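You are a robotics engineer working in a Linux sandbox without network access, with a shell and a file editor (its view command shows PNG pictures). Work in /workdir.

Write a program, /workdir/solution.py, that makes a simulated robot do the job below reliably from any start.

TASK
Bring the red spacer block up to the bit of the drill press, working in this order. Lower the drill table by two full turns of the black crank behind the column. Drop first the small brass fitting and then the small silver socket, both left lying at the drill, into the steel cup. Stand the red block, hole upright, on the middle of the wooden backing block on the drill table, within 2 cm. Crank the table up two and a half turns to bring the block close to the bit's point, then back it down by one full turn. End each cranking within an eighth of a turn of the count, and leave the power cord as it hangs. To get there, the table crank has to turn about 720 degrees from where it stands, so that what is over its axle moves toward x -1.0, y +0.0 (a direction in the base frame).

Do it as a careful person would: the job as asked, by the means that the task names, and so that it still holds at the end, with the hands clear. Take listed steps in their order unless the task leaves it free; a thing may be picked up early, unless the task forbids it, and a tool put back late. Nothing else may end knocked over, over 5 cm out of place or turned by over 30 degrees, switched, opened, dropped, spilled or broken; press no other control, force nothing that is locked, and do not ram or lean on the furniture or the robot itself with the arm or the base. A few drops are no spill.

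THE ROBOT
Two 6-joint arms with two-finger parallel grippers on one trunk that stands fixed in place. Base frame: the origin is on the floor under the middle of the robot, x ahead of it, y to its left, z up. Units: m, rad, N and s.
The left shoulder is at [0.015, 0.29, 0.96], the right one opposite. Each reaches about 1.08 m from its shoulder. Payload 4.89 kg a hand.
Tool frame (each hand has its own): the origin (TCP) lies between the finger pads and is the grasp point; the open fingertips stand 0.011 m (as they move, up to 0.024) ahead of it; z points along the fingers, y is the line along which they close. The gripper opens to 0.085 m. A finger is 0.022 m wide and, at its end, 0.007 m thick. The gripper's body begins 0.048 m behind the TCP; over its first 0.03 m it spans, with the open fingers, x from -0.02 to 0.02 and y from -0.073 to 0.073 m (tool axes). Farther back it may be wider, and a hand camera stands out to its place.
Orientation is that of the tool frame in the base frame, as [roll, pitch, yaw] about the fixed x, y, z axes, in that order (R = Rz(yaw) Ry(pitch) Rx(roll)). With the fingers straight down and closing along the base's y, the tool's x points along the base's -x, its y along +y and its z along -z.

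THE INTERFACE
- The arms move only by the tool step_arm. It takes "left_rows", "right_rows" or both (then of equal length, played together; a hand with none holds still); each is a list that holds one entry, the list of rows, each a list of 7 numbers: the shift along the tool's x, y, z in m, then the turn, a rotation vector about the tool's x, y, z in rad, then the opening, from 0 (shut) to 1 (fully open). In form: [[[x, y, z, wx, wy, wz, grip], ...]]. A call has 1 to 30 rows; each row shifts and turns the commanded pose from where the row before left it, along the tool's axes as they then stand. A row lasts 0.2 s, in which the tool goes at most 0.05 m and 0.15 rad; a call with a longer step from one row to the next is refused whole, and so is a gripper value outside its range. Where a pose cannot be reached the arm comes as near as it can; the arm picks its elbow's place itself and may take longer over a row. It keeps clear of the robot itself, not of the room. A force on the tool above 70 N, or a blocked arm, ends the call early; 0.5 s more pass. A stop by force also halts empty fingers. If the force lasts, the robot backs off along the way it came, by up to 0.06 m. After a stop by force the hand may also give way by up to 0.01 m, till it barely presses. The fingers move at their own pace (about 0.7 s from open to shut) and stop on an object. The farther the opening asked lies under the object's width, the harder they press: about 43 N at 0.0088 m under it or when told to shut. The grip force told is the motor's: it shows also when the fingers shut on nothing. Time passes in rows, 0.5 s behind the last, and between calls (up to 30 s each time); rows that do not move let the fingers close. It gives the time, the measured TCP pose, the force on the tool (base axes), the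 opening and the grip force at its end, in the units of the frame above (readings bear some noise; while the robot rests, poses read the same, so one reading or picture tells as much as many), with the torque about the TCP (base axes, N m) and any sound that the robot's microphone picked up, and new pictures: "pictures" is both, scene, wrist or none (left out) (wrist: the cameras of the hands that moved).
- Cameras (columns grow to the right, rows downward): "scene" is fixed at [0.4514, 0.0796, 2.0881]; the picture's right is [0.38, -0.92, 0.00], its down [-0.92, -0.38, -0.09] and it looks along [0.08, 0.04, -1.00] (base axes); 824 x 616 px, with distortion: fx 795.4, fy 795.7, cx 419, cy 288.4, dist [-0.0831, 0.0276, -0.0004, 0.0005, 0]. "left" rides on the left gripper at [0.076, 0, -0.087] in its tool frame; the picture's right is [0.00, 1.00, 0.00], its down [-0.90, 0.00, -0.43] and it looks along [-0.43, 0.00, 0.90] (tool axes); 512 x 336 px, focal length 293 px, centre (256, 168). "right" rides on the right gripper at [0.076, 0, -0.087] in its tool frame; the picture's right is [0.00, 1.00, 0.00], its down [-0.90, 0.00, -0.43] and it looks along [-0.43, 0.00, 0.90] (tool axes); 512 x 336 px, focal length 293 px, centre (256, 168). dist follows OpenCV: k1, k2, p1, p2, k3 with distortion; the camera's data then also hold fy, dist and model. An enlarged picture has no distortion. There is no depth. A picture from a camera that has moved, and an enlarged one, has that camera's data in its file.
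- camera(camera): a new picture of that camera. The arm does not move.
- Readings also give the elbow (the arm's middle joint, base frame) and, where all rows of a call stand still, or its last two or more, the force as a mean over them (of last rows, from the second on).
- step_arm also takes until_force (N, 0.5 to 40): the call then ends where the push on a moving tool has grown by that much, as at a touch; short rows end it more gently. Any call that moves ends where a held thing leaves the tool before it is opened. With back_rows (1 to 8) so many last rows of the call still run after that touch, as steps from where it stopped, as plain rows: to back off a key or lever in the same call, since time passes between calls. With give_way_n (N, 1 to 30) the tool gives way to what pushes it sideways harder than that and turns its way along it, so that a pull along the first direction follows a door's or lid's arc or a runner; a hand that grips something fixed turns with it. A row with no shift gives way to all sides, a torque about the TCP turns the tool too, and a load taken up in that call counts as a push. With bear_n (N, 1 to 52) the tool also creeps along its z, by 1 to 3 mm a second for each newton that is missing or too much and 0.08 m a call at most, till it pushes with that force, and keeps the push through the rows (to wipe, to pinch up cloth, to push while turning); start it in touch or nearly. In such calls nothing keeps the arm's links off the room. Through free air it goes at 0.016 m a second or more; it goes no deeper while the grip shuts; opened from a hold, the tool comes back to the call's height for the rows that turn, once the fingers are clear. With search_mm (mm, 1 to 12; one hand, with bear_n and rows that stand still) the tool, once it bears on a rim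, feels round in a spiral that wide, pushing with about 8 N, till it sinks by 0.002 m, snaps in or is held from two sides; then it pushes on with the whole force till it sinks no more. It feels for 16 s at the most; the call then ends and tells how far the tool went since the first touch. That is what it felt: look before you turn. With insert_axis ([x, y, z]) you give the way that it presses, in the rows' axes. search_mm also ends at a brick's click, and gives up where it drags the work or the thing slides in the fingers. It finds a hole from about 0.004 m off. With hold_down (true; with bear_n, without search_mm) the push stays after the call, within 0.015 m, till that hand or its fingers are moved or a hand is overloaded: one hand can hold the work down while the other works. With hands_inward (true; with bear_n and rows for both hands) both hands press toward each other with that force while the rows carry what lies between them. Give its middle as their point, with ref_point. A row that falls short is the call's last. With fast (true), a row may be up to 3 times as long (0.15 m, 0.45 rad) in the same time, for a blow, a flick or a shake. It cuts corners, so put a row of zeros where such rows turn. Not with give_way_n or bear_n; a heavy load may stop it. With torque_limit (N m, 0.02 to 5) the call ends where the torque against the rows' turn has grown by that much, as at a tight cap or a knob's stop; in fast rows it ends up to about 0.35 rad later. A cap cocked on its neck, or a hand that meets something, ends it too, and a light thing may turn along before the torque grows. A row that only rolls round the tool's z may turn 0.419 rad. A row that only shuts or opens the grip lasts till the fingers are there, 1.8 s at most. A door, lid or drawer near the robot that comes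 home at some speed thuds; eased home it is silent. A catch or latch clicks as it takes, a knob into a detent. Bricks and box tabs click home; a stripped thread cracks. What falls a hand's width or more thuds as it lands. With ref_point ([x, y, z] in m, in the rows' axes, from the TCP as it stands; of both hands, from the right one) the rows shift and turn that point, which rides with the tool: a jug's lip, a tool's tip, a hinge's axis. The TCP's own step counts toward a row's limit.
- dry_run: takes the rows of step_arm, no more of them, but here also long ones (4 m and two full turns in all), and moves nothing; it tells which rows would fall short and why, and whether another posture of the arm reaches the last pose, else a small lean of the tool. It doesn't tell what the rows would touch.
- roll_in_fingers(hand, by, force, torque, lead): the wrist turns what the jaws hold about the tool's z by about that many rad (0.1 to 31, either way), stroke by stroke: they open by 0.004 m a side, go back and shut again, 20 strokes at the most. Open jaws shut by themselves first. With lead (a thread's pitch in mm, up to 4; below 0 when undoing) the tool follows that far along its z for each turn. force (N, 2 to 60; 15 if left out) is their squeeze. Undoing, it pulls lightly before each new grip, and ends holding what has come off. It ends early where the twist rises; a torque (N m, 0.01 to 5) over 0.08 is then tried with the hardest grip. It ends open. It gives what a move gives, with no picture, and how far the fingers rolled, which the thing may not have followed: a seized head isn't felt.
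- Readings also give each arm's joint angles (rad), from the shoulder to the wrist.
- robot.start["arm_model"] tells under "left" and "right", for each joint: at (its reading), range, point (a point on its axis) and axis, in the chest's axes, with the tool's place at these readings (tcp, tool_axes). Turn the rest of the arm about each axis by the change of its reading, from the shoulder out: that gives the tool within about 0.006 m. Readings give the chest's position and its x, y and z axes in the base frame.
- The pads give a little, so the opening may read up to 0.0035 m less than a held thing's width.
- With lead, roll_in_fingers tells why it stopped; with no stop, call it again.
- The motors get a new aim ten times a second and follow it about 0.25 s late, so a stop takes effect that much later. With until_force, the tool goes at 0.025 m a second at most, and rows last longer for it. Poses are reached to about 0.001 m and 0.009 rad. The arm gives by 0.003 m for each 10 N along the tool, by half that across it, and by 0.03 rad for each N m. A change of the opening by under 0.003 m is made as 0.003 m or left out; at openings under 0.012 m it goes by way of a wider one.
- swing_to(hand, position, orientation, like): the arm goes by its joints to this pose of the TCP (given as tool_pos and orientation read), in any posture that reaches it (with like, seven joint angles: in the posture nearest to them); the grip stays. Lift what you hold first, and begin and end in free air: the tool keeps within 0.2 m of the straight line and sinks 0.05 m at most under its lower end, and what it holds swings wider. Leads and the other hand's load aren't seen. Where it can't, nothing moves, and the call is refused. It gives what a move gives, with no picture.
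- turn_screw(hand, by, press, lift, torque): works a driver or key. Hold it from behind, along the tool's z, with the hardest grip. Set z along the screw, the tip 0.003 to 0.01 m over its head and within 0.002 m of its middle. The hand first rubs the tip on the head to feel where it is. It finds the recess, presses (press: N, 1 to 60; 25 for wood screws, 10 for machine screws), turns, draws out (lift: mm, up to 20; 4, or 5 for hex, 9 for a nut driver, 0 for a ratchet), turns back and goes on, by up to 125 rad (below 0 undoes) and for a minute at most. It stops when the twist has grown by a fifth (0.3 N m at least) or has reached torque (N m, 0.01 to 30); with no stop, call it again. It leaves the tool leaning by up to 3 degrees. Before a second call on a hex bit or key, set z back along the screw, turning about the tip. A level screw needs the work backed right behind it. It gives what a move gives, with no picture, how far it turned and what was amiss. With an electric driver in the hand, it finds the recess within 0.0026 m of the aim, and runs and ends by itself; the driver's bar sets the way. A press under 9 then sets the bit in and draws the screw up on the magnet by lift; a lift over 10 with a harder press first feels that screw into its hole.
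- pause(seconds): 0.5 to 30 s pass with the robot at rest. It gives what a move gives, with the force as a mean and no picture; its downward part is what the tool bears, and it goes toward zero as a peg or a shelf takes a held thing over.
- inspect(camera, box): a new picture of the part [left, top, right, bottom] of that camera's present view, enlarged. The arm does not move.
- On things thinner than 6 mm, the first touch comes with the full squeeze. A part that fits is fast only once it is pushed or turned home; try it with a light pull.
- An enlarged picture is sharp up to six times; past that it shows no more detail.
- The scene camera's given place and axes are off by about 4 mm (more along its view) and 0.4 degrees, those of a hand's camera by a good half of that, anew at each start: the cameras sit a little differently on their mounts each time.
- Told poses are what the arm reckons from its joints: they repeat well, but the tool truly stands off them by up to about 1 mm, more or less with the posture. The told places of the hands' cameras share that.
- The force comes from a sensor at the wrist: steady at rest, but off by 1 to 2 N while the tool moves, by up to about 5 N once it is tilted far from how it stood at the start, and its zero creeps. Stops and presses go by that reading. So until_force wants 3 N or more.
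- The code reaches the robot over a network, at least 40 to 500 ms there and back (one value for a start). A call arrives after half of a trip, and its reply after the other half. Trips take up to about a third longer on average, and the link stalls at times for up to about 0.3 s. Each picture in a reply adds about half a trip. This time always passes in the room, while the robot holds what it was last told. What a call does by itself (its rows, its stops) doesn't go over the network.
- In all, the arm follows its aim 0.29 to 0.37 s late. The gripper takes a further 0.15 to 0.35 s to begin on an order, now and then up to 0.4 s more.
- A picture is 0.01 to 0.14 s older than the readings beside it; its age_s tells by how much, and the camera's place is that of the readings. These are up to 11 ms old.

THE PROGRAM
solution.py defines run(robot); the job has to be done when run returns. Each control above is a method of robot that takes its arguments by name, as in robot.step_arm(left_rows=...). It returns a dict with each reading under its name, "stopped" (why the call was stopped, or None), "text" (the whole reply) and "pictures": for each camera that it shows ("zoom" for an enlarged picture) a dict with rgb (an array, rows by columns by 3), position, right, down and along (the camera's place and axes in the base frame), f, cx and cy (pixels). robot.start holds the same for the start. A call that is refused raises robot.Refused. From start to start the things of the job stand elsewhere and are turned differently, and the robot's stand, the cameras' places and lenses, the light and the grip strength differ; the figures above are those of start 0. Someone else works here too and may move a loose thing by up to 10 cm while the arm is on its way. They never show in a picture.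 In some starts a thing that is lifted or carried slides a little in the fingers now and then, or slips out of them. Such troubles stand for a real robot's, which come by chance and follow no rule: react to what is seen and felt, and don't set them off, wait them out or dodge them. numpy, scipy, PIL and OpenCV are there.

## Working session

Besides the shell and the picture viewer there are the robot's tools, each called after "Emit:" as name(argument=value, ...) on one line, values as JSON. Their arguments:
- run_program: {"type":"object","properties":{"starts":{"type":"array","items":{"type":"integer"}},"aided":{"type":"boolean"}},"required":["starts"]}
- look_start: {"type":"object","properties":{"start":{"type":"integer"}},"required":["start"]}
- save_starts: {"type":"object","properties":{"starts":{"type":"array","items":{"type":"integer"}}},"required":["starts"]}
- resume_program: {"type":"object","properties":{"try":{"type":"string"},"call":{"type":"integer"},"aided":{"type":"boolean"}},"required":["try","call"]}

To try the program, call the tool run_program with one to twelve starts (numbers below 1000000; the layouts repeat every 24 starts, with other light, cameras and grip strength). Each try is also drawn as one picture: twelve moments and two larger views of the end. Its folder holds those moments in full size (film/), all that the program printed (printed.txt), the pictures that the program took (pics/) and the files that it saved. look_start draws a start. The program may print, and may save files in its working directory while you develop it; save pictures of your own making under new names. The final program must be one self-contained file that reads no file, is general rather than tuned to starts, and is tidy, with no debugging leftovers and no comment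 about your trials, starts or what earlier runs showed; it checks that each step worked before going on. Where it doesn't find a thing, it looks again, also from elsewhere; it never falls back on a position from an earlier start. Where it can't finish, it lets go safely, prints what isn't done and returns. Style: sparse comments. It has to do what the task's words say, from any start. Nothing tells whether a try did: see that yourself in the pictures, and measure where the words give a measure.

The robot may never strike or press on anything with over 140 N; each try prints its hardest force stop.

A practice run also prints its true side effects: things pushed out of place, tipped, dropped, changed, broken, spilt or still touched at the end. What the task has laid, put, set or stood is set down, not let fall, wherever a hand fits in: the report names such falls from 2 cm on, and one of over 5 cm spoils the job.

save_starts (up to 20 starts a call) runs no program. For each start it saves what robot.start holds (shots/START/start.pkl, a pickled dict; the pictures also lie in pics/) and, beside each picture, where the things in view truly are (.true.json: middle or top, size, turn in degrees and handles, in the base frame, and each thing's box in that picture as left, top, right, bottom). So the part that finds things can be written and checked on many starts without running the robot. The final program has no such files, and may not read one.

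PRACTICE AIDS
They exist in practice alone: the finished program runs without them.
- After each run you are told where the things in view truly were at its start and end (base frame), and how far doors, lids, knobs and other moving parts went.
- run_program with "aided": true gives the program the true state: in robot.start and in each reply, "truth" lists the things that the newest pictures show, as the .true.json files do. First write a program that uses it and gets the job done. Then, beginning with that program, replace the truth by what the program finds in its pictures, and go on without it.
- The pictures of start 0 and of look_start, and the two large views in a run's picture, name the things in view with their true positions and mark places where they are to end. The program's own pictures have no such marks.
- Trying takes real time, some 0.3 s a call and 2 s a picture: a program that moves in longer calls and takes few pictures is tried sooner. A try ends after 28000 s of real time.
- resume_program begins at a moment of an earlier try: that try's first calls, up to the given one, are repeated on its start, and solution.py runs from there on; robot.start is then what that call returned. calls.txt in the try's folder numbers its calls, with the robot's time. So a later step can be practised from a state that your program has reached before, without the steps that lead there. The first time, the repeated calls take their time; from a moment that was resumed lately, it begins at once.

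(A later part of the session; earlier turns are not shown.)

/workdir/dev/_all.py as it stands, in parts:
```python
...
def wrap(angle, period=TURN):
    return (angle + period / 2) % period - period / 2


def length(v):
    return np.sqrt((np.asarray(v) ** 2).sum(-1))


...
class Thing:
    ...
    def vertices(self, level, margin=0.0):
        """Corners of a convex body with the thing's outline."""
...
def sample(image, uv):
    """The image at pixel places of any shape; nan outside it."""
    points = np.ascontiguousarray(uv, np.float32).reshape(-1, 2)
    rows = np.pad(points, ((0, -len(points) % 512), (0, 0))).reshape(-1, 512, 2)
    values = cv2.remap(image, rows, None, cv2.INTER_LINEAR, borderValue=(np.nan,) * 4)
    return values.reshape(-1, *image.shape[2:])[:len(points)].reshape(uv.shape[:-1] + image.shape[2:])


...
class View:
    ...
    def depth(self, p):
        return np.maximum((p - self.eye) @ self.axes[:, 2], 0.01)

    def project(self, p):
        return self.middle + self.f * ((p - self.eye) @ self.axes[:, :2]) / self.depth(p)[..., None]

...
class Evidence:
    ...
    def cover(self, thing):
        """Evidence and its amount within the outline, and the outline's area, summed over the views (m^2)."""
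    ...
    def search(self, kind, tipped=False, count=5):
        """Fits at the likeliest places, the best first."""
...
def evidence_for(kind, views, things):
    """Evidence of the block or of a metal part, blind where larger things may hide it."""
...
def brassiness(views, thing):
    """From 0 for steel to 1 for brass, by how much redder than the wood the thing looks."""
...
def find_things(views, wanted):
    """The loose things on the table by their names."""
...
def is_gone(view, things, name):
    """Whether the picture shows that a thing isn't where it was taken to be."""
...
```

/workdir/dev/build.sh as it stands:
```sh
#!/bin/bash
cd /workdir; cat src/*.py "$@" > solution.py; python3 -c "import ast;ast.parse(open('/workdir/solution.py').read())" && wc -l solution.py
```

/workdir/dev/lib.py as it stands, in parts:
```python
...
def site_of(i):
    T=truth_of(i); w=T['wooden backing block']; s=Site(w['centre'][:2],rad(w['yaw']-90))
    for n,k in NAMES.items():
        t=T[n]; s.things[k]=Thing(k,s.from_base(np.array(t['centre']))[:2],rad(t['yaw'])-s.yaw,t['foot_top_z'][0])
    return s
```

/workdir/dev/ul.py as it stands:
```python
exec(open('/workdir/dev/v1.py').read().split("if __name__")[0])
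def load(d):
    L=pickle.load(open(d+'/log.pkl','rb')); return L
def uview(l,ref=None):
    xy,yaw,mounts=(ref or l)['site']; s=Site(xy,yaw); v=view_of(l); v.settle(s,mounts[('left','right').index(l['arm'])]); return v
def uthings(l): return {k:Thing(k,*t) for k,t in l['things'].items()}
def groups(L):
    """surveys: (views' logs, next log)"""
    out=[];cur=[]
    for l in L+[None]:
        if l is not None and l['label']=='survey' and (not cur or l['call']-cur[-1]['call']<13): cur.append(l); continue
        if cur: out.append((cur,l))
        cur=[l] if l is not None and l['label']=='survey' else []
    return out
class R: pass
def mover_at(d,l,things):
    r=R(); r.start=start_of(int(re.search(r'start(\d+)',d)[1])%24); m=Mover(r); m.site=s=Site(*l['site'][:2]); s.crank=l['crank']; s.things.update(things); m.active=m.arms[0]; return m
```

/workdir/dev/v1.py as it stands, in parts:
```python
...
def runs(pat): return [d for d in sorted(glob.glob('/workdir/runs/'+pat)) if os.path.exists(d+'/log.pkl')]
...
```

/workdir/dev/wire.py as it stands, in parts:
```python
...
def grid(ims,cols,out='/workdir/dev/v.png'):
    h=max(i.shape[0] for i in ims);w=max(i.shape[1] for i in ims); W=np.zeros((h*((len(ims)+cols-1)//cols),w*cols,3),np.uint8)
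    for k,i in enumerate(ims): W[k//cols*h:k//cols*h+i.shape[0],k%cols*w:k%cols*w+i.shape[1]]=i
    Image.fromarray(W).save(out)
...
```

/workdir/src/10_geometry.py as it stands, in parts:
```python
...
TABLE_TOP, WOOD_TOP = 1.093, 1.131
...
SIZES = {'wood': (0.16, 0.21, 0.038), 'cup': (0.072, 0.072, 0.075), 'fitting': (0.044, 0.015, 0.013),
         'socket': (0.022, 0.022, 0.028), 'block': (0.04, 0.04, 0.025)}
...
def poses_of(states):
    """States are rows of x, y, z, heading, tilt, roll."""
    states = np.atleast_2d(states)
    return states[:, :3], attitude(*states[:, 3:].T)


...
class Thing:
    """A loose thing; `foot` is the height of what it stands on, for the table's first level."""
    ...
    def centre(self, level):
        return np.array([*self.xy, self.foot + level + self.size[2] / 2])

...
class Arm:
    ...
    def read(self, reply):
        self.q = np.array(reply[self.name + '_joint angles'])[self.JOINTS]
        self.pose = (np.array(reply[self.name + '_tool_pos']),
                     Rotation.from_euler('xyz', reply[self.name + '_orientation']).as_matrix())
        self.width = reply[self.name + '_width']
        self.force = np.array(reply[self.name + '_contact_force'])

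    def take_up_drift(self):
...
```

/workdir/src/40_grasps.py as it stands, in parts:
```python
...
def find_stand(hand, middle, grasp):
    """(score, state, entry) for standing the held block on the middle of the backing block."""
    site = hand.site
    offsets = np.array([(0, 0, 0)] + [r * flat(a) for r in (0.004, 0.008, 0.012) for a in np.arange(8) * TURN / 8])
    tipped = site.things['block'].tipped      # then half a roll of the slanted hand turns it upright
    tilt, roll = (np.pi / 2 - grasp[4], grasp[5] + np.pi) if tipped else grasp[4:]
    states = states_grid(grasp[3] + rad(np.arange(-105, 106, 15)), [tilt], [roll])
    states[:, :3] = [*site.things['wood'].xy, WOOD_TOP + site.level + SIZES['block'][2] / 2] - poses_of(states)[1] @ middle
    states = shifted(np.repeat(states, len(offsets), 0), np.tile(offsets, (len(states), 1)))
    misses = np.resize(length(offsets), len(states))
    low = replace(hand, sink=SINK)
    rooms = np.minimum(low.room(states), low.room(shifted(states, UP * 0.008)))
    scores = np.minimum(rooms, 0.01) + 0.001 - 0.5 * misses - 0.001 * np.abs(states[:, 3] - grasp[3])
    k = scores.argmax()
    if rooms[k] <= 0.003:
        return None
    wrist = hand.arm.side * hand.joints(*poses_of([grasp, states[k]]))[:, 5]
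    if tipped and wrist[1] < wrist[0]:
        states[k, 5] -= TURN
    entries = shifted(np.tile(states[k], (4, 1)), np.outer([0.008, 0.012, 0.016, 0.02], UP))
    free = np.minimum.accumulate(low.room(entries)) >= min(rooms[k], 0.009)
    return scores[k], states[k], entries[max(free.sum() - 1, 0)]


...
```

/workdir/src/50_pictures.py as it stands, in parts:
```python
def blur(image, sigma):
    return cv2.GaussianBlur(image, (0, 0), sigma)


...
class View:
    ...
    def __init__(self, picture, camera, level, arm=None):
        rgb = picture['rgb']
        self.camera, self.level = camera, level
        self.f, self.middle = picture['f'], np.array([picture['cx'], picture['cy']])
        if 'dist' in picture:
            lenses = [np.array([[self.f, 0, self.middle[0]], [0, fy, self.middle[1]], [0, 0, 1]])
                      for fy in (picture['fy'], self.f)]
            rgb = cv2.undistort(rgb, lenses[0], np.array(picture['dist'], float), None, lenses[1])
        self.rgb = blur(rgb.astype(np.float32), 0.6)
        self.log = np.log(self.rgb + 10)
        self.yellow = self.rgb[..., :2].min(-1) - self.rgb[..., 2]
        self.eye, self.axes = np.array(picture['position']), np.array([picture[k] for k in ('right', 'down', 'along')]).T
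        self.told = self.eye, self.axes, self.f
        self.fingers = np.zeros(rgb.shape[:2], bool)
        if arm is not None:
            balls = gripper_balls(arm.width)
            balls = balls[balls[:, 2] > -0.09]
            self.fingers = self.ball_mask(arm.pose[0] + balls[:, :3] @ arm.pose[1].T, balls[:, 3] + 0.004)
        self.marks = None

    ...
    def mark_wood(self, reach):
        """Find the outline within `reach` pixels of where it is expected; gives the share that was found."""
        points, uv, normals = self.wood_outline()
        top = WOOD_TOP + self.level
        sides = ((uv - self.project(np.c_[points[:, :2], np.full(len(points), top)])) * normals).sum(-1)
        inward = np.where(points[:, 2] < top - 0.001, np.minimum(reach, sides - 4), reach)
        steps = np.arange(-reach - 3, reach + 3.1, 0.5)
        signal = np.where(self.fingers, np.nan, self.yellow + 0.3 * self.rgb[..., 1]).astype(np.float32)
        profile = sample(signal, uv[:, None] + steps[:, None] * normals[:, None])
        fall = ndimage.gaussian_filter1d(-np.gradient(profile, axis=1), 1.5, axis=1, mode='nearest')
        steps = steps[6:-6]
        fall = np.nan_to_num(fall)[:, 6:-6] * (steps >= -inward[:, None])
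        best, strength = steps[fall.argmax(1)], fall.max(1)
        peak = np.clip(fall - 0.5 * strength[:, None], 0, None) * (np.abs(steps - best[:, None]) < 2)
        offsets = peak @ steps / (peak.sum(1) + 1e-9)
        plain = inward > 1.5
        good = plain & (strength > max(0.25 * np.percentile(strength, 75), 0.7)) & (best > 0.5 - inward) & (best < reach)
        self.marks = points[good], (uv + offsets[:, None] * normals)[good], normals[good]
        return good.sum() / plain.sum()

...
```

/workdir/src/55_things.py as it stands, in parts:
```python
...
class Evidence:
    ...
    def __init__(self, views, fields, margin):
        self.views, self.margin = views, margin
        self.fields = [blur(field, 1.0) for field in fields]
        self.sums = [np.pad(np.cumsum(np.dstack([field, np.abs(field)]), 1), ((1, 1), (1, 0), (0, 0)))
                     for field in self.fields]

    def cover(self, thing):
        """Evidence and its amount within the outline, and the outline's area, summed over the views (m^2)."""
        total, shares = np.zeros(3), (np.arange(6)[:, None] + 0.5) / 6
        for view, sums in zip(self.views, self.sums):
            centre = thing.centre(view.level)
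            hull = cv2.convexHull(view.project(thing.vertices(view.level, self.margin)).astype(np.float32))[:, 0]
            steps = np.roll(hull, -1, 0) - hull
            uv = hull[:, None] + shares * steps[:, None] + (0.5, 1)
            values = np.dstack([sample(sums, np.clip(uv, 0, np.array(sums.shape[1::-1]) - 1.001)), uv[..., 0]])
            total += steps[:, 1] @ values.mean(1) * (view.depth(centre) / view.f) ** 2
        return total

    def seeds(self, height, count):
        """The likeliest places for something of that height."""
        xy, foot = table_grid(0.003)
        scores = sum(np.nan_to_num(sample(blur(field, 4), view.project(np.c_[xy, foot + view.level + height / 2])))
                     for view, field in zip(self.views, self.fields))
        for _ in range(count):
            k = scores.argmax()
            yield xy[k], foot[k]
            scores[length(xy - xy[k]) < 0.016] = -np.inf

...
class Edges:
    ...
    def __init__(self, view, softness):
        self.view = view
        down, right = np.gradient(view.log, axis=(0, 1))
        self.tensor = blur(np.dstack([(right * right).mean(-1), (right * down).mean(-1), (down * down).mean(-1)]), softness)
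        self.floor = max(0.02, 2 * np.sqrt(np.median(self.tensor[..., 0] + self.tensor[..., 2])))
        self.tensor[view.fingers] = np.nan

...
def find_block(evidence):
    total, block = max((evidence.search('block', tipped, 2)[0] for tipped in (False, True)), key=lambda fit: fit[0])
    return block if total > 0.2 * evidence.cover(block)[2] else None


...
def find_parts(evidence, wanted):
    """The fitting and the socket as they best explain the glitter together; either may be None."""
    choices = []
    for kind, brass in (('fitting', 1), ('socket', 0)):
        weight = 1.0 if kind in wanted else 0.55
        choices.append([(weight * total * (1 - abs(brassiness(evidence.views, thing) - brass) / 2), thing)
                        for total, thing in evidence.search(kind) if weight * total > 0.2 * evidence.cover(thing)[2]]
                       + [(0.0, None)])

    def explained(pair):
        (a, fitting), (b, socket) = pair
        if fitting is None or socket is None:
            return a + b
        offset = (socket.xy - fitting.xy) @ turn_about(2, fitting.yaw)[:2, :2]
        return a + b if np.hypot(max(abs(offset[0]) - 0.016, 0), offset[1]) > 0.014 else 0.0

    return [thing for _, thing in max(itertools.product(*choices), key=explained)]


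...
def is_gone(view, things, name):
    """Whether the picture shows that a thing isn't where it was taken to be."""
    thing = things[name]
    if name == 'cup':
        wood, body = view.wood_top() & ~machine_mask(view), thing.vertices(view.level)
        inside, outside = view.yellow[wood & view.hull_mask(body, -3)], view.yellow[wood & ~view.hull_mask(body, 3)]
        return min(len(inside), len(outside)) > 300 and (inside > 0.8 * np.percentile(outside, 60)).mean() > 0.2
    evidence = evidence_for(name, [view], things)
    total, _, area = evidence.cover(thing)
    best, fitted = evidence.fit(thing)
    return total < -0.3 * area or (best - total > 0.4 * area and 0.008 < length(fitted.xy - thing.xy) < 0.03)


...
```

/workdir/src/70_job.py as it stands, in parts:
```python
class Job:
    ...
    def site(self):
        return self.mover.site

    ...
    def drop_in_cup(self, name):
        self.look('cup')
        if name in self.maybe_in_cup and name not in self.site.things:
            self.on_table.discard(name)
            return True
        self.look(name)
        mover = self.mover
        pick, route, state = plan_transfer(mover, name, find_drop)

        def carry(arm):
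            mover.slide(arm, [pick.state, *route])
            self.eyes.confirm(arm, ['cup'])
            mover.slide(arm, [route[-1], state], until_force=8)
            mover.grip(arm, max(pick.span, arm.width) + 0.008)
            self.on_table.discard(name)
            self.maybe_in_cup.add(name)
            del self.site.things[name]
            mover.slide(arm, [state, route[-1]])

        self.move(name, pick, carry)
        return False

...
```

```bash
cd /workdir && python3 - <<'E'
import re
def sub(f,a,b):
    s=open(f).read(); assert s.count(a)==1,(f,a,s.count(a)); open(f,'w').write(s.replace(a,b))
sub('src/10_geometry.py',"        self.force = np.array(reply[self.name + '_contact_force'])\n","")
sub('src/40_grasps.py',"""    states[:, :3] = [*site.things['wood'].xy, WOOD_TOP + site.level + SIZES['block'][2] / 2] - poses_of(states)[1] @ middle
""","""    states[:, :3] = Thing('block', np.zeros(2)).centre(site.level) - poses_of(states)[1] @ middle
""")
sub('src/50_pictures.py',"""        self.eye, self.axes = np.array(picture['position']), np.array([picture[k] for k in ('right', 'down', 'along')]).T
""","""        self.eye = np.array(picture['position'])
        self.axes = np.array([picture[k] for k in ('right', 'down', 'along')]).T
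""")
sub('src/50_pictures.py',"""        good = plain & (strength > max(0.25 * np.percentile(strength, 75), 0.7)) & (best > 0.5 - inward) & (best < reach)
""","""        strong = strength > max(0.25 * np.percentile(strength, 75), 0.7)
        good = plain & strong & (best > 0.5 - inward) & (best < reach)
""")
sub('src/55_things.py',"""        self.tensor = blur(np.dstack([(right * right).mean(-1), (right * down).mean(-1), (down * down).mean(-1)]), softness)
""","""        self.tensor = blur(np.stack([right * right, right * down, down * down], -1).mean(2), softness)
""")
sub('src/70_job.py',"""        if name in self.maybe_in_cup and name not in self.site.things:
            self.on_table.discard(name)
            return True
""","""        if name in self.maybe_in_cup and name not in self.site.things:
            if name in self.on_table:
                print(f'The {name} slipped at the cup and is nowhere on the table; it is taken to be in the cup.')
                self.on_table.remove(name)
            return True
""")
E
cat dev/v18.py
```

```text
exec(open('/workdir/dev/ul.py').read())
for d in sum([runs(p) for p in sys.argv[1:]],[]):
    L=load(d); o=[]
    for S,n in groups(L):
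        if n is None or len(S)!=3: continue
        old=uthings(n); old.pop('wood'); new=find_things([uview(l,n) for l in S],set(old))
        for k in set(old)|set(new):
            if k not in old or k not in new or length(old[k].xy-new[k].xy)>0.003: o.append((S[0]['call'],k,old.get(k) and old[k].xy,new.get(k) and (new[k].xy,round(np.degrees(new[k].yaw)))))
    if o: print(d[-3:],*o,flush=True)
```

```bash
cd /workdir && cat dev/show.py && cat > dev/v19.py <<'E'
exec(open('/workdir/dev/ul.py').read())
d='runs/015_start279'
L=load(d)
for S,n in groups(L):
    print([L.index(l) if False else l['call'] for l in S], n and {k:np.round(t[0],3) for k,t in n['things'].items() if k!='wood'})
E
OMP_NUM_THREADS=1 python3 dev/v19.py
```

```text
import sys,pickle; sys.path.insert(0,'/workdir/dev')
from wire import grid
import numpy as np,cv2
ims=[]
for a in sys.argv[3:]:
    d,lab,ks=a.split(':')
    L=[l for l in pickle.load(open(f'/workdir/runs/{d}/log.pkl','rb')) if l['label'].startswith(lab)]
    for k in ks.split(','):
        im=L[int(k)]['picture']['rgb']; s=float(sys.argv[2]); im=cv2.resize(im,None,fx=s,fy=s,interpolation=cv2.INTER_CUBIC)
        cv2.putText(im,f'{d} {L[int(k)]["label"]} {k}',(3,12),0,0.45,(255,255,0)); ims.append(im)
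grid(ims,int(sys.argv[1]))
[4, 9, 12] {'cup': array([0.035, 0.045]), 'block': array([-0.125,  0.029]), 'fitting': array([-0.066,  0.036]), 'socket': array([-0.062, -0.023])}
[94, 99, 106] {'cup': array([0.034, 0.045]), 'block': array([-0.124,  0.028]), 'fitting': array([-0.067,  0.036]), 'socket': array([-0.062, -0.024])}
[124, 129, 134] {'cup': array([0.034, 0.045]), 'block': array([-0.125,  0.029]), 'fitting': array([-0.058, -0.025]), 'socket': array([-0.107,  0.106])}
[154, 159, 164] {'cup': array([0.035, 0.045]), 'block': array([-0.125,  0.029]), 'socket': array([-0.108,  0.106])}
[175, 180, 186] {'cup': array([0.035, 0.045]), 'block': array([-0.124,  0.029]), 'socket': array([-0.108,  0.106])}
[201, 206, 212] {'cup': array([0.035, 0.045]), 'block': array([-0.124,  0.029]), 'socket': array([-0.109,  0.106])}
[225, 230, 236] {'cup': array([0.035, 0.045]), 'block': array([-0.125,  0.029]), 'socket': array([-0.11 ,  0.105])}
[249, 254, 260] {'cup': array([0.035, 0.045]), 'block': array([-0.124,  0.028]), 'socket': array([-0.11 ,  0.103])}
[273, 278, 284] {'cup': array([0.036, 0.045]), 'block': array([-0.124,  0.028]), 'socket': array([-0.111,  0.102])}
[293, 298, 304] {'cup': array([0.035, 0.045]), 'block': array([-0.124,  0.028]), 'socket': array([-0.112,  0.103])}
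[319, 324, 330] {'cup': array([0.035, 0.045]), 'block': array([-0.124,  0.029]), 'socket': array([-0.113,  0.102])}
```

```bash
cd /workdir && cat > dev/v19.py <<'E'
exec(open('/workdir/dev/ul.py').read())
sys.path.insert(0,'/workdir/dev')
from wire import grid
d='runs/015_start279'
L=load(d)
S,n=groups(L)[2]
V=[uview(l,n) for l in S]
th=find_things(V,{'cup','block','fitting','socket'}); print({k:t.xy for k,t in th.items()})
ev=evidence_for('socket',V,{k:th[k] for k in ('cup','block')})
for kind in ('fitting','socket'):
    for tot,t in ev.search(kind): print(kind,t.xy,round(np.degrees(t.yaw)),t.foot,np.round(ev.cover(t)*1e6),round(brassiness(V,t),2))
ims=[l['picture']['rgb'] for l in S]+[np.dstack([(127+127*f).astype(np.uint8)]*3) for f in ev.fields]
grid(ims,3)
E
OMP_NUM_THREADS=1 python3 dev/v19.py
```

```text
{'cup': array([0.034, 0.045]), 'block': array([-0.1246,  0.0287]), 'socket': array([-0.0622, -0.024 ])}
fitting [-0.0584 -0.0255] 91 1.131 [1000. 1979. 2404.] 0.0
fitting [-0.107  0.117] 0 1.093 [  nan   nan 2855.] 0.0
fitting [-0.104  0.099] 0 1.093 [  nan   nan 2800.] 0.0
fitting [-0.0582 -0.0252] 90 1.131 [1000. 1981. 2403.] 0.0
fitting [-0.0578 -0.0258] 90 1.131 [ 996. 1971. 2403.] 0.0
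socket [-0.0622 -0.024 ] 18 1.131 [1442. 1937. 2326.] 0.0
socket [-0.0618 -0.0242] 81 1.131 [1440. 1942. 2329.] 0.0
socket [-0.0618 -0.0245] 24 1.131 [1439. 1933. 2332.] 0.0
socket [-0.1075  0.106 ] 27 1.093 [ 829. 1207. 2337.] 1.0
socket [-0.1076  0.1058] 13 1.093 [ 824. 1209. 2340.] 1.0
```

View /workdir/dev/v.png

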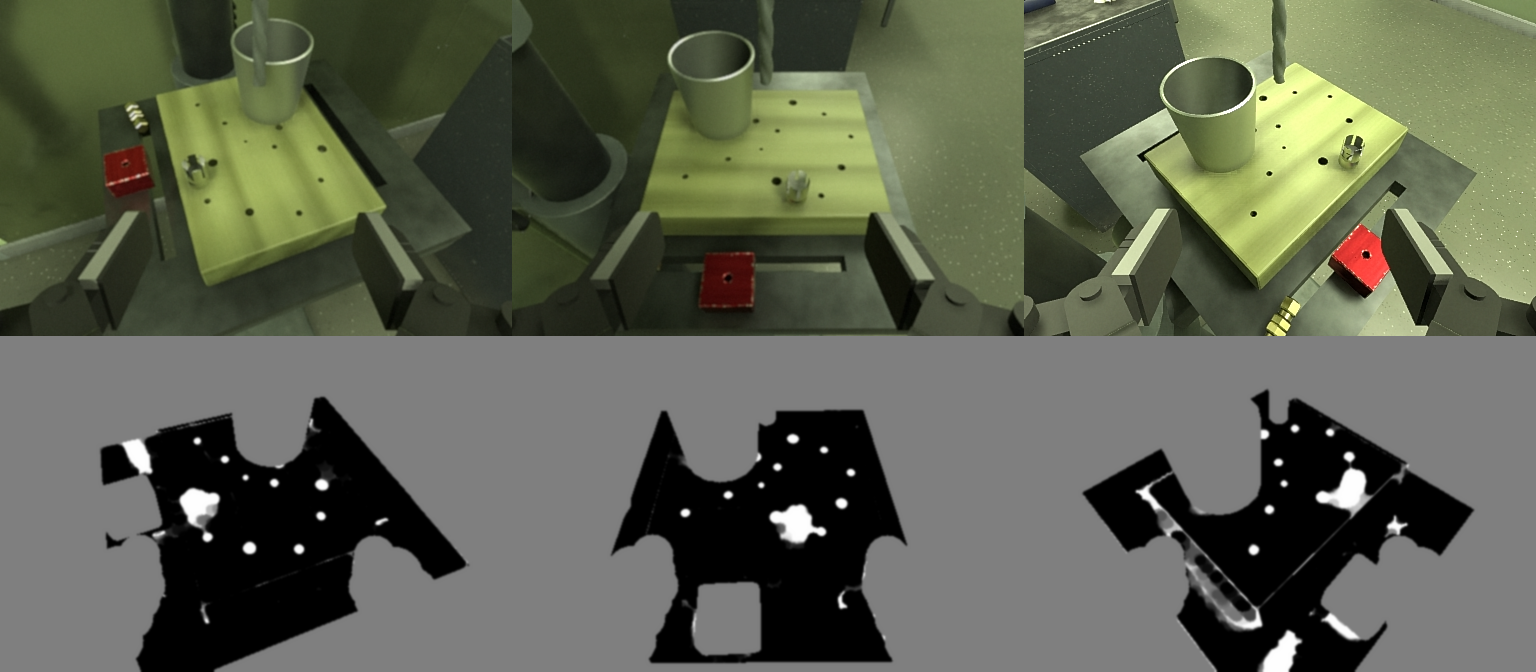

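```bash
cd /workdir && sed -i 's/np.array(sums.shape\[1::-1\]) - 1.001)/np.array(sums.shape[1::-1]) - 1.1)/' src/55_things.py && grep -n "sums.shape" src/55_things.py && OMP_NUM_THREADS=1 python3 dev/v19.py && (OMP_NUM_THREADS=1 python3 dev/v18.py 013 014 > dev/o1.txt 2>&1 & OMP_NUM_THREADS=1 python3 dev/v18.py 015 > dev/o2.txt 2>&1; wait); cat dev/o1.txt; cut -c1-400 dev/o2.txt
```

```text
67:            values = np.dstack([sample(sums, np.clip(uv, 0, np.array(sums.shape[1::-1]) - 1.1)), uv[..., 0]])
{'cup': array([0.034, 0.045]), 'block': array([-0.1246,  0.0287]), 'fitting': array([-0.1096,  0.1105]), 'socket': array([-0.0622, -0.024 ])}
fitting [-0.1096  0.1105] 108 1.093 [1283. 1076. 2687.] 1.0
fitting [-0.1116  0.1178] 108 1.093 [1174.  887. 2707.] 1.0
fitting [-0.0582 -0.0252] 90 1.131 [1000. 1981. 2403.] 0.0
fitting [-0.0584 -0.0255] 91 1.131 [1000. 1979. 2404.] 0.0
fitting [-0.0578 -0.0258] 90 1.131 [ 996. 1971. 2403.] 0.0
socket [-0.0622 -0.024 ] 18 1.131 [1442. 1937. 2326.] 0.0
socket [-0.0618 -0.0242] 81 1.131 [1440. 1942. 2329.] 0.0
socket [-0.0618 -0.0245] 24 1.131 [1439. 1933. 2332.] 0.0
socket [-0.108  0.107] 24 1.093 [ 833. 1185. 2339.] 1.0
socket [-0.1078  0.1067] 8 1.093 [ 830. 1194. 2345.] 1.0
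```

```bash
cd /workdir && grep -n "cover(" src/*.py && python3 - <<'E'
def sub(f,a,b):
    s=open(f).read(); assert s.count(a)==1,(f,a,s.count(a)); open(f,'w').write(s.replace(a,b))
f='src/55_things.py'
sub(f,"""        self.sums = [np.pad(np.cumsum(np.dstack([field, np.abs(field)]), 1), ((1, 1), (1, 0), (0, 0)))
                     for field in self.fields]
""","""        self.sums = [np.cumsum(np.pad(field, (1, 2)), 1) for field in self.fields]
""")
sub(f,'''"""Evidence and its amount within the outline, and the outline's area, summed over the views (m^2)."""
        total, shares = np.zeros(3),''','''"""The evidence within the outline and the outline's area, summed over the views (m^2)."""
        total, shares = np.zeros(2),''')
sub(f,"np.array(sums.shape[1::-1]) - 1.1)","np.array(sums.shape[::-1]) - 2)")
sub(f,"evidence.cover(block)[2]","evidence.cover(block)[1]")
sub(f,"evidence.cover(thing)[2]","evidence.cover(thing)[1]")
sub(f,"total, _, area = evidence.cover(thing)","total, area = evidence.cover(thing)")
E
cat >> dev/v19.py <<'E'
ims=[]
for l,v in zip(S,V):
    im=cv2.resize(l['picture']['rgb'],None,fx=3,fy=3,interpolation=cv2.INTER_CUBIC)
    t=th['fitting']; uv=v.project(t.vertices(v.level))*3+1
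    cv2.polylines(im,[cv2.convexHull(uv.round().astype(np.int32))],True,(255,0,255),1)
    c=uv.mean(0).astype(int); im=cv2.copyMakeBorder(im,400,400,400,400,0); ims.append(im[c[1]+250:c[1]+550,c[0]+250:c[0]+550])
grid(ims,3)
E
OMP_NUM_THREADS=1 python3 dev/v19.py; (OMP_NUM_THREADS=1 python3 dev/v18.py 013 014 > dev/o1.txt 2>&1 & OMP_NUM_THREADS=1 python3 dev/v18.py 015 > dev/o2.txt 2>&1; wait); cat dev/o1.txt; cut -c1-400 dev/o2.txt; grep -n "def runs" -A3 dev/*.py | head
```

```text
src/55_things.py:59:    def cover(self, thing):
src/55_things.py:87:        best = optimize.minimize(lambda x: -self.cover(moved(x))[0], start, method='Nelder-Mead',
src/55_things.py:96:            found.append(self.fit(max(turned, key=lambda thing: self.cover(thing)[0])))
src/55_things.py:163:    return block if total > 0.2 * evidence.cover(block)[2] else None
src/55_things.py:182:                        for total, thing in evidence.search(kind) if weight * total > 0.2 * evidence.cover(thing)[2]]
src/55_things.py:216:    total, _, area = evidence.cover(thing)
{'cup': array([0.034, 0.045]), 'block': array([-0.1246,  0.0287]), 'fitting': array([-0.1096,  0.1106]), 'socket': array([-0.0622, -0.024 ])}
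fitting [-0.1096  0.1106] 108 1.093 [1271. 2687.] 1.0
fitting [-0.1094  0.1104] 108 1.093 [1268. 2685.] 1.0
fitting [-0.0582 -0.0252] 90 1.131 [1000. 2403.] 0.0
fitting [-0.0584 -0.0255] 91 1.131 [1000. 2404.] 0.0
fitting [-0.0578 -0.0258] 90 1.131 [ 996. 2403.] 0.0
socket [-0.0622 -0.024 ] 18 1.131 [1442. 2326.] 0.0
socket [-0.0618 -0.0242] 81 1.131 [1440. 2329.] 0.0
socket [-0.0618 -0.0245] 24 1.131 [1439. 2332.] 0.0
socket [-0.1079  0.1066] 25 1.093 [ 833. 2338.] 1.0
socket [-0.1077  0.1066] 10 1.093 [ 828. 2345.] 1.0
dev/v1.py:4:def runs(pat): return [d for d in sorted(glob.glob('/workdir/runs/'+pat)) if os.path.exists(d+'/log.pkl')]
dev/v1.py-5-def true_site(L):
dev/v1.py-6-    w=[l['truth'] for l in L if 'wooden backing block' in l['truth']][0]['wooden backing block']
dev/v1.py-7-    s=int(re.search(r'start(\d+)',D)[1])%24; t=truth_of(s)['wooden backing block']
```

View /workdir/dev/v.png

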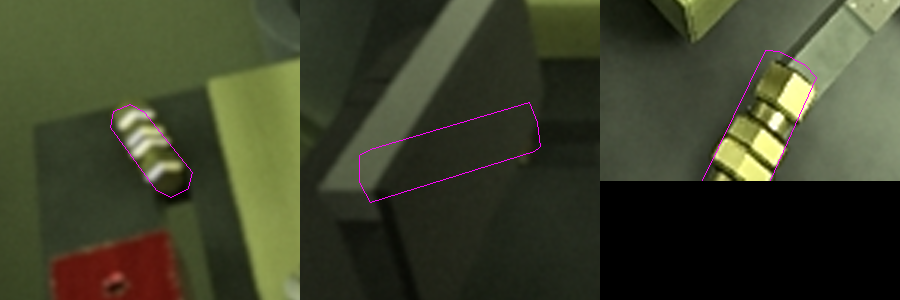

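```bash
cd /workdir && (OMP_NUM_THREADS=1 python3 dev/v18.py '013*' '014*' > dev/o1.txt 2>&1 & OMP_NUM_THREADS=1 python3 dev/v18.py '015*' > dev/o2.txt 2>&1; wait); ls -d runs/013* runs/014* | wc -l; echo 013/014:; cat dev/o1.txt; echo 015:; cut -c1-400 dev/o2.txt; dev/build.sh dev/trace.py; rm -rf /tmp/src_backup_4; cp -r src /tmp/src_backup_4
```

```text
14
013/014:
256 (168, 'fitting', None, (array([-0.1512, -0.0793]), 72)) (218, 'fitting', None, (array([-0.1582, -0.0754]), 73))
015:
t16 (293, 'fitting', None, (array([-0.1579, -0.0766]), 72))
279 (124, 'socket', array([-0.1075,  0.106 ]), (array([-0.0622, -0.024 ]), 18)) (124, 'fitting', array([-0.0582, -0.0252]), (array([-0.1096,  0.1106]), 108)) (154, 'socket', array([-0.1081,  0.1059]), None) (154, 'fitting', None, (array([-0.1119,  0.1177]), 109)) (175, 'socket', array([-0.1079,  0.1061]), None) (175, 'fitting', None, (array([-0.1098,  0.1106]), 108)) (201, 'socket', array([-0.109,
1802 solution.py
```

```bash
cd /workdir && cat > dev/v19.py <<'E'
exec(open('/workdir/dev/ul.py').read())
sys.path.insert(0,'/workdir/dev')
from wire import grid
d=runs(sys.argv[1])[0]
L=load(d)
S,n=[g for g in groups(L) if g[0][0]['call']==int(sys.argv[2])][0]
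V=[uview(l,n) for l in S]
th=find_things(V,set(n['things'])-{'wood'}); print({k:t.xy for k,t in th.items()})
ev=evidence_for('socket',V,{k:th[k] for k in ('cup','block')})
for kind in ('fitting','socket'):
    for tot,t in ev.search(kind): print(kind,t.xy,round(np.degrees(t.yaw)),t.foot,np.round(ev.cover(t)*1e6),round(brassiness(V,t),2))
ims=[l['picture']['rgb'].copy() for l in S]+[np.dstack([(127+127*f).astype(np.uint8)]*3) for f in ev.fields]
for im,v in zip(ims,V+V):
    if 'fitting' in th: cv2.polylines(im,[cv2.convexHull(v.project(th['fitting'].vertices(v.level)).round().astype(np.int32))],True,(255,0,255),1)
grid(ims,3)
E
OMP_NUM_THREADS=1 python3 dev/v19.py '01[34]*256' 168
```

```text
{'cup': array([0.0475, 0.0715]), 'block': array([-0.1241,  0.0289]), 'fitting': array([-0.1512, -0.0793])}
fitting [-0.1512 -0.0793] 72 1.093 [1408. 3064.] 0.0
fitting [-0.1287  0.0533] 153 1.093 [ 628. 2729.] 1.0
fitting [-0.1379  0.0454] 131 1.093 [ 615. 2696.] 1.0
fitting [-0.1202  0.0379] 139 1.093 [ 104. 2621.] 1.0
fitting [-0.0467 -0.012 ] 87 1.131 [-1705.  2359.] 0.0
socket [-0.1586 -0.066 ] 57 1.093 [  86. 2536.] 0.4
socket [-0.1147  0.031 ] 32 1.093 [   5. 2322.] 1.0
socket [-0.1282  0.0342] 34 1.093 [   4. 2343.] 1.0
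socket [-0.1287  0.0242] 21 1.093 [   4. 2354.] 1.0
socket [-0.1199  0.031 ] 24 1.093 [   3. 2325.] 1.0
```

View /workdir/dev/v.png

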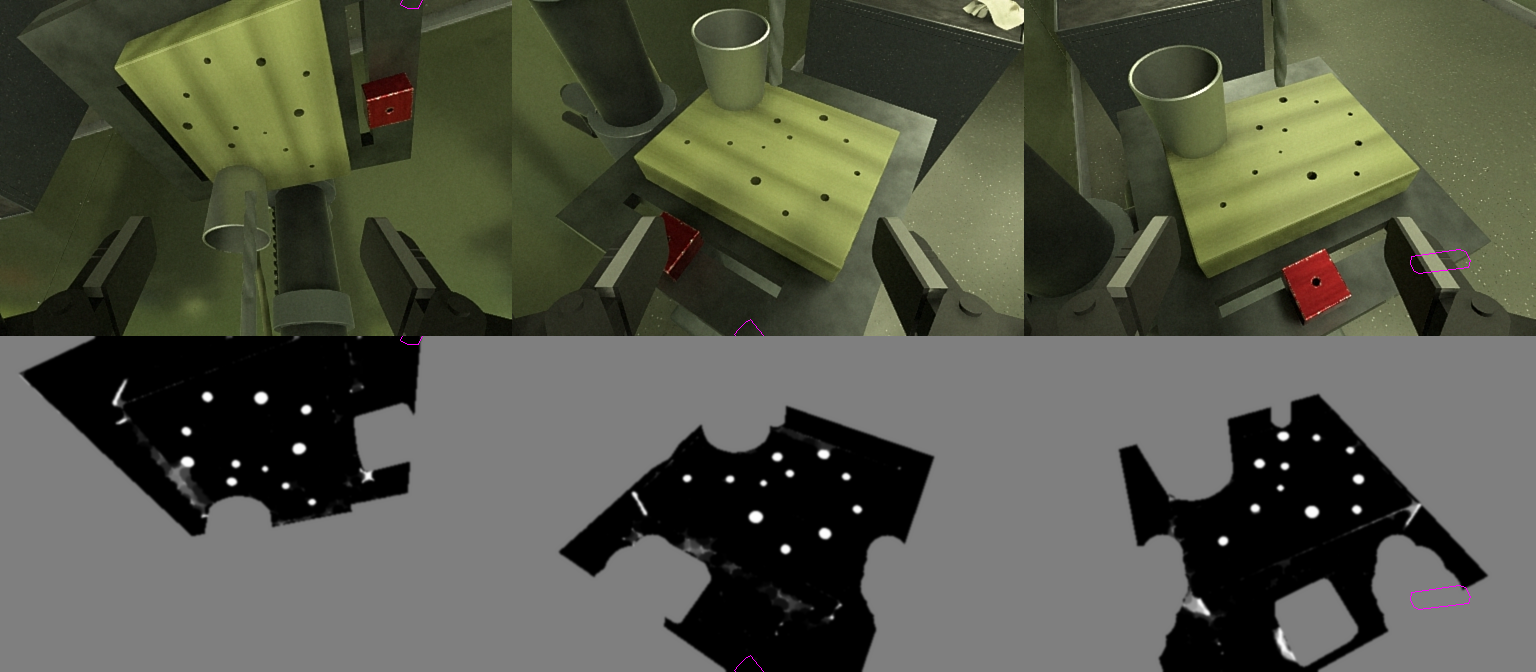

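```bash
cd /workdir && cat > dev/v20.py <<'E'
exec(open('/workdir/dev/ul.py').read())
E_={}
for d in sum([runs(p) for p in sys.argv[1:]],[]):
    L=load(d); i=int(re.search(r'start(\d+)',d)[1])%24; T=site_of(i).things
    for S,n in groups(L)[:2]:
        if n is None or len(S)!=3: continue
        th=find_things([uview(l,n) for l in S],{'cup','block','fitting','socket'})
        for k in ('block','fitting','socket'):
            if k not in th: print(d,k,'missing'); continue
            e=th[k].xy-T[k].xy; a=np.degrees(wrap(th[k].yaw-T[k].yaw,np.pi/2 if k=='block' else np.pi))*(k!='socket')
            E_.setdefault(k,[]).append([*(1000*e),1000*length(e),a])
            if length(e)>0.003 or abs(a)>8: print(d[-12:],k,(1000*e).round(1),round(a))
for k,e in E_.items():
    e=np.array(e); print(k,len(e),'mean',e.mean(0).round(2),'sd',e.std(0).round(2),'max',np.abs(e).max(0).round(1))
E
echo before; OMP_NUM_THREADS=1 python3 dev/v20.py '01[345]*'
python3 - <<'E'
f='src/55_things.py'
s=open(f).read()
a=s.index("        total, shares = np.zeros(2)"); b=s.index("    def seeds(")
s=s[:a]+'''        total, shares = np.zeros(2), (np.arange(32) + 0.5) / 32
        for view, sums in zip(self.views, self.sums):
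            hull = cv2.convexHull(view.project(thing.vertices(view.level, self.margin)).astype(np.float32))[:, 0]
            u, v = np.roll(hull, -hull[:, 1].argmin(), 0)[np.r_[:len(hull), 0]].T
            k, height = v.argmax(), np.ptp(v)
            rows = v[0] + height * shares
            ends = np.sort([np.interp(rows, v[:k + 1], u[:k + 1]), np.interp(rows, v[k:][::-1], u[k:][::-1])], 0)
            values = sample(sums, np.clip(np.dstack([ends + 0.5, [rows + 1] * 2]), 0, np.array(sums.shape[::-1]) - 2))
            scale = view.depth(thing.centre(view.level)) / view.f
            total += np.diff([values, ends], axis=1).mean((1, 2)) * height * scale ** 2
        return total

'''+s[b:]
open(f,'w').write(s)
E
echo after; time OMP_NUM_THREADS=1 python3 dev/v20.py '01[345]*'; OMP_NUM_THREADS=1 python3 dev/v19.py '01[34]*256' 168
```

```text
before
013_start196 fitting [1.9 3.2] 2
014_start245 fitting [-2.4 -0.6] -9
014_start256 fitting [-1.8 -3.5] 5
015_start268 fitting [1.5 3.2] 1
block 48 mean [ 0.57 -0.35  0.87  1.09] sd [0.47 0.54 0.45 2.45] max [1.5 2.  2.  7.6]
fitting 48 mean [-0.04  0.67  1.37 -0.01] sd [1.09 0.99 0.87 2.68] max [2.4 3.5 3.9 9.4]
socket 48 mean [-0.21  0.99  1.44  0.  ] sd [0.64 1.06 0.68 0.  ] max [1.8 2.9 2.9 0. ]
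after
013_start197 fitting [-2.3 -0.1] -10
014_start245 fitting [-2.2  0. ] -9
block 48 mean [ 0.51 -0.48  0.78  1.5 ] sd [0.31 0.33 0.29 0.87] max [1.3 1.2 1.4 3.7]
fitting 48 mean [-0.1   0.68  1.24 -0.35] sd [0.96 0.72 0.6  2.8 ] max [ 2.3  2.1  2.5 10.5]
socket 48 mean [-0.21  0.93  1.44  0.  ] sd [0.64 1.08 0.64 0.  ] max [1.5 2.6 2.6 0. ]
{'cup': array([0.0475, 0.0715]), 'block': array([-0.1245,  0.029 ])}
fitting [-0.126   0.0373] 96 1.093 [  73. 2699.] 1.0
fitting [-0.1241  0.0373] 283 1.093 [  72. 2688.] 1.0
fitting [-0.1739 -0.065 ] 138 1.093 [   0. 3175.] 0.43
fitting [-0.1406  0.0521] -1 1.093 [ -34. 2824.] 1.0
fitting [-0.0457  0.0067] 86 1.131 [-1715.  2327.] 0.0
socket [-0.1312  0.0284] -10 1.093 [   0. 2370.] 1.0
socket [-0.1202  0.0274] 34 1.093 [   0. 2334.] 1.0
socket [-0.118   0.0263] 52 1.093 [   0. 2330.] 1.0
socket [-0.1847 -0.0565] 85 1.093 [   0. 2739.] 0.38
socket [-0.1263  0.0243] 88 1.093 [   0. 2343.] 1.0
real	1m37.657s
user	1m35.042s
sys	0m2.984s
```

```bash
cd /workdir && cat dev/v17.py; cat > dev/v21.py <<'E'
exec(open('/workdir/dev/ul.py').read())
n=0
for d in sum([runs(p) for p in sys.argv[1:]],[]):
    L=load(d)
    for l in L:
        if l['label']!='confirm': continue
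        th=uthings(l); v=uview(l)
        for k in th:
            if k!='wood':
                n+=1
                if is_gone(v,th,k): print(d[-12:],l['call'],k,'gone',l['width'].__round__(3))
    for S,nx in groups(L):
        if nx is None or len(S)!=3: continue
        V=[uview(l,nx) for l in S]; th=find_things(V,set(nx['things'])-{'wood'})
        for j,v in enumerate(V):
            for k in th:
                n+=1
                if is_gone(v,th,k): print(d[-12:],'survey',S[0]['call'],j,k,'gone')
print(n,'checks')
E
(OMP_NUM_THREADS=1 python3 dev/v18.py '013*' '014*' '015*' > dev/o1.txt 2>&1 & OMP_NUM_THREADS=1 python3 dev/v21.py '013*' '014*' '015*' > dev/o2.txt 2>&1; wait); cut -c1-300 dev/o1.txt; echo; cat dev/o2.txt
```

```text
exec(open('/workdir/dev/ul.py').read())
for r,name,want in(('278','fitting',{'cup','block','fitting','socket'}),('272','socket',{'cup','block','socket'})):
    d='/workdir/runs/015_start'+r; L=load(d); S=groups(L)[-1][0][-3:]; V=[uview(l,S[-1]) for l in S]; th=find_things(V,want); print(r,th)
    m=mover_at(d,S[-1],th); P=find_picks(m,name); print(len(P))
    for p in P[:6]:
        h,mid=loaded(p,name); room,l=find_lift(h,p.state); print('%.4f'%p.score,p.span,np.degrees(p.state[3:]).round(),'lift %.4f'%room,bool(find_drop(h,mid,p.state)))
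256 (4, 'fitting', array([ 0.0546, -0.0203]), (array([ 0.056 , -0.0166]), 73))
279 (124, 'socket', array([-0.1075,  0.106 ]), (array([-0.062 , -0.0242]), 46)) (124, 'fitting', array([-0.0582, -0.0252]), (array([-0.1096,  0.1131]), 101)) (154, 'socket', array([-0.1081,  0.1059]), None) (154, 'fitting', None, (array([-0.1098,  0.1134]), 101)) (175, 'socket', array([-0.1079,  0.1

013_start197 113 fitting gone 0.016
014_start243 115 fitting gone 0.015
014_start245 113 fitting gone 0.015
014_start246 111 fitting gone 0.015
014_start249 113 fitting gone 0.015
014_start249 143 socket gone 0.022
014_start251 113 fitting gone 0.015
014_start256 132 fitting gone 0.016
/015_start16 172 fitting gone 0.015
015_start268 144 fitting gone 0.015
015_start279 170 socket gone 0.044
015_start279 216 socket gone 0.045
015_start279 240 socket gone 0.044
015_start279 264 socket gone 0.044
015_start279 288 socket gone 0.044
015_start279 310 socket gone 0.044
015_start279 334 socket gone 0.044
1747 checks
```

```bash
cd /workdir && dev/build.sh dev/trace.py && rm -rf /tmp/src_backup_4 && cp -r src /tmp/src_backup_4
```

```text
1804 solution.py
```

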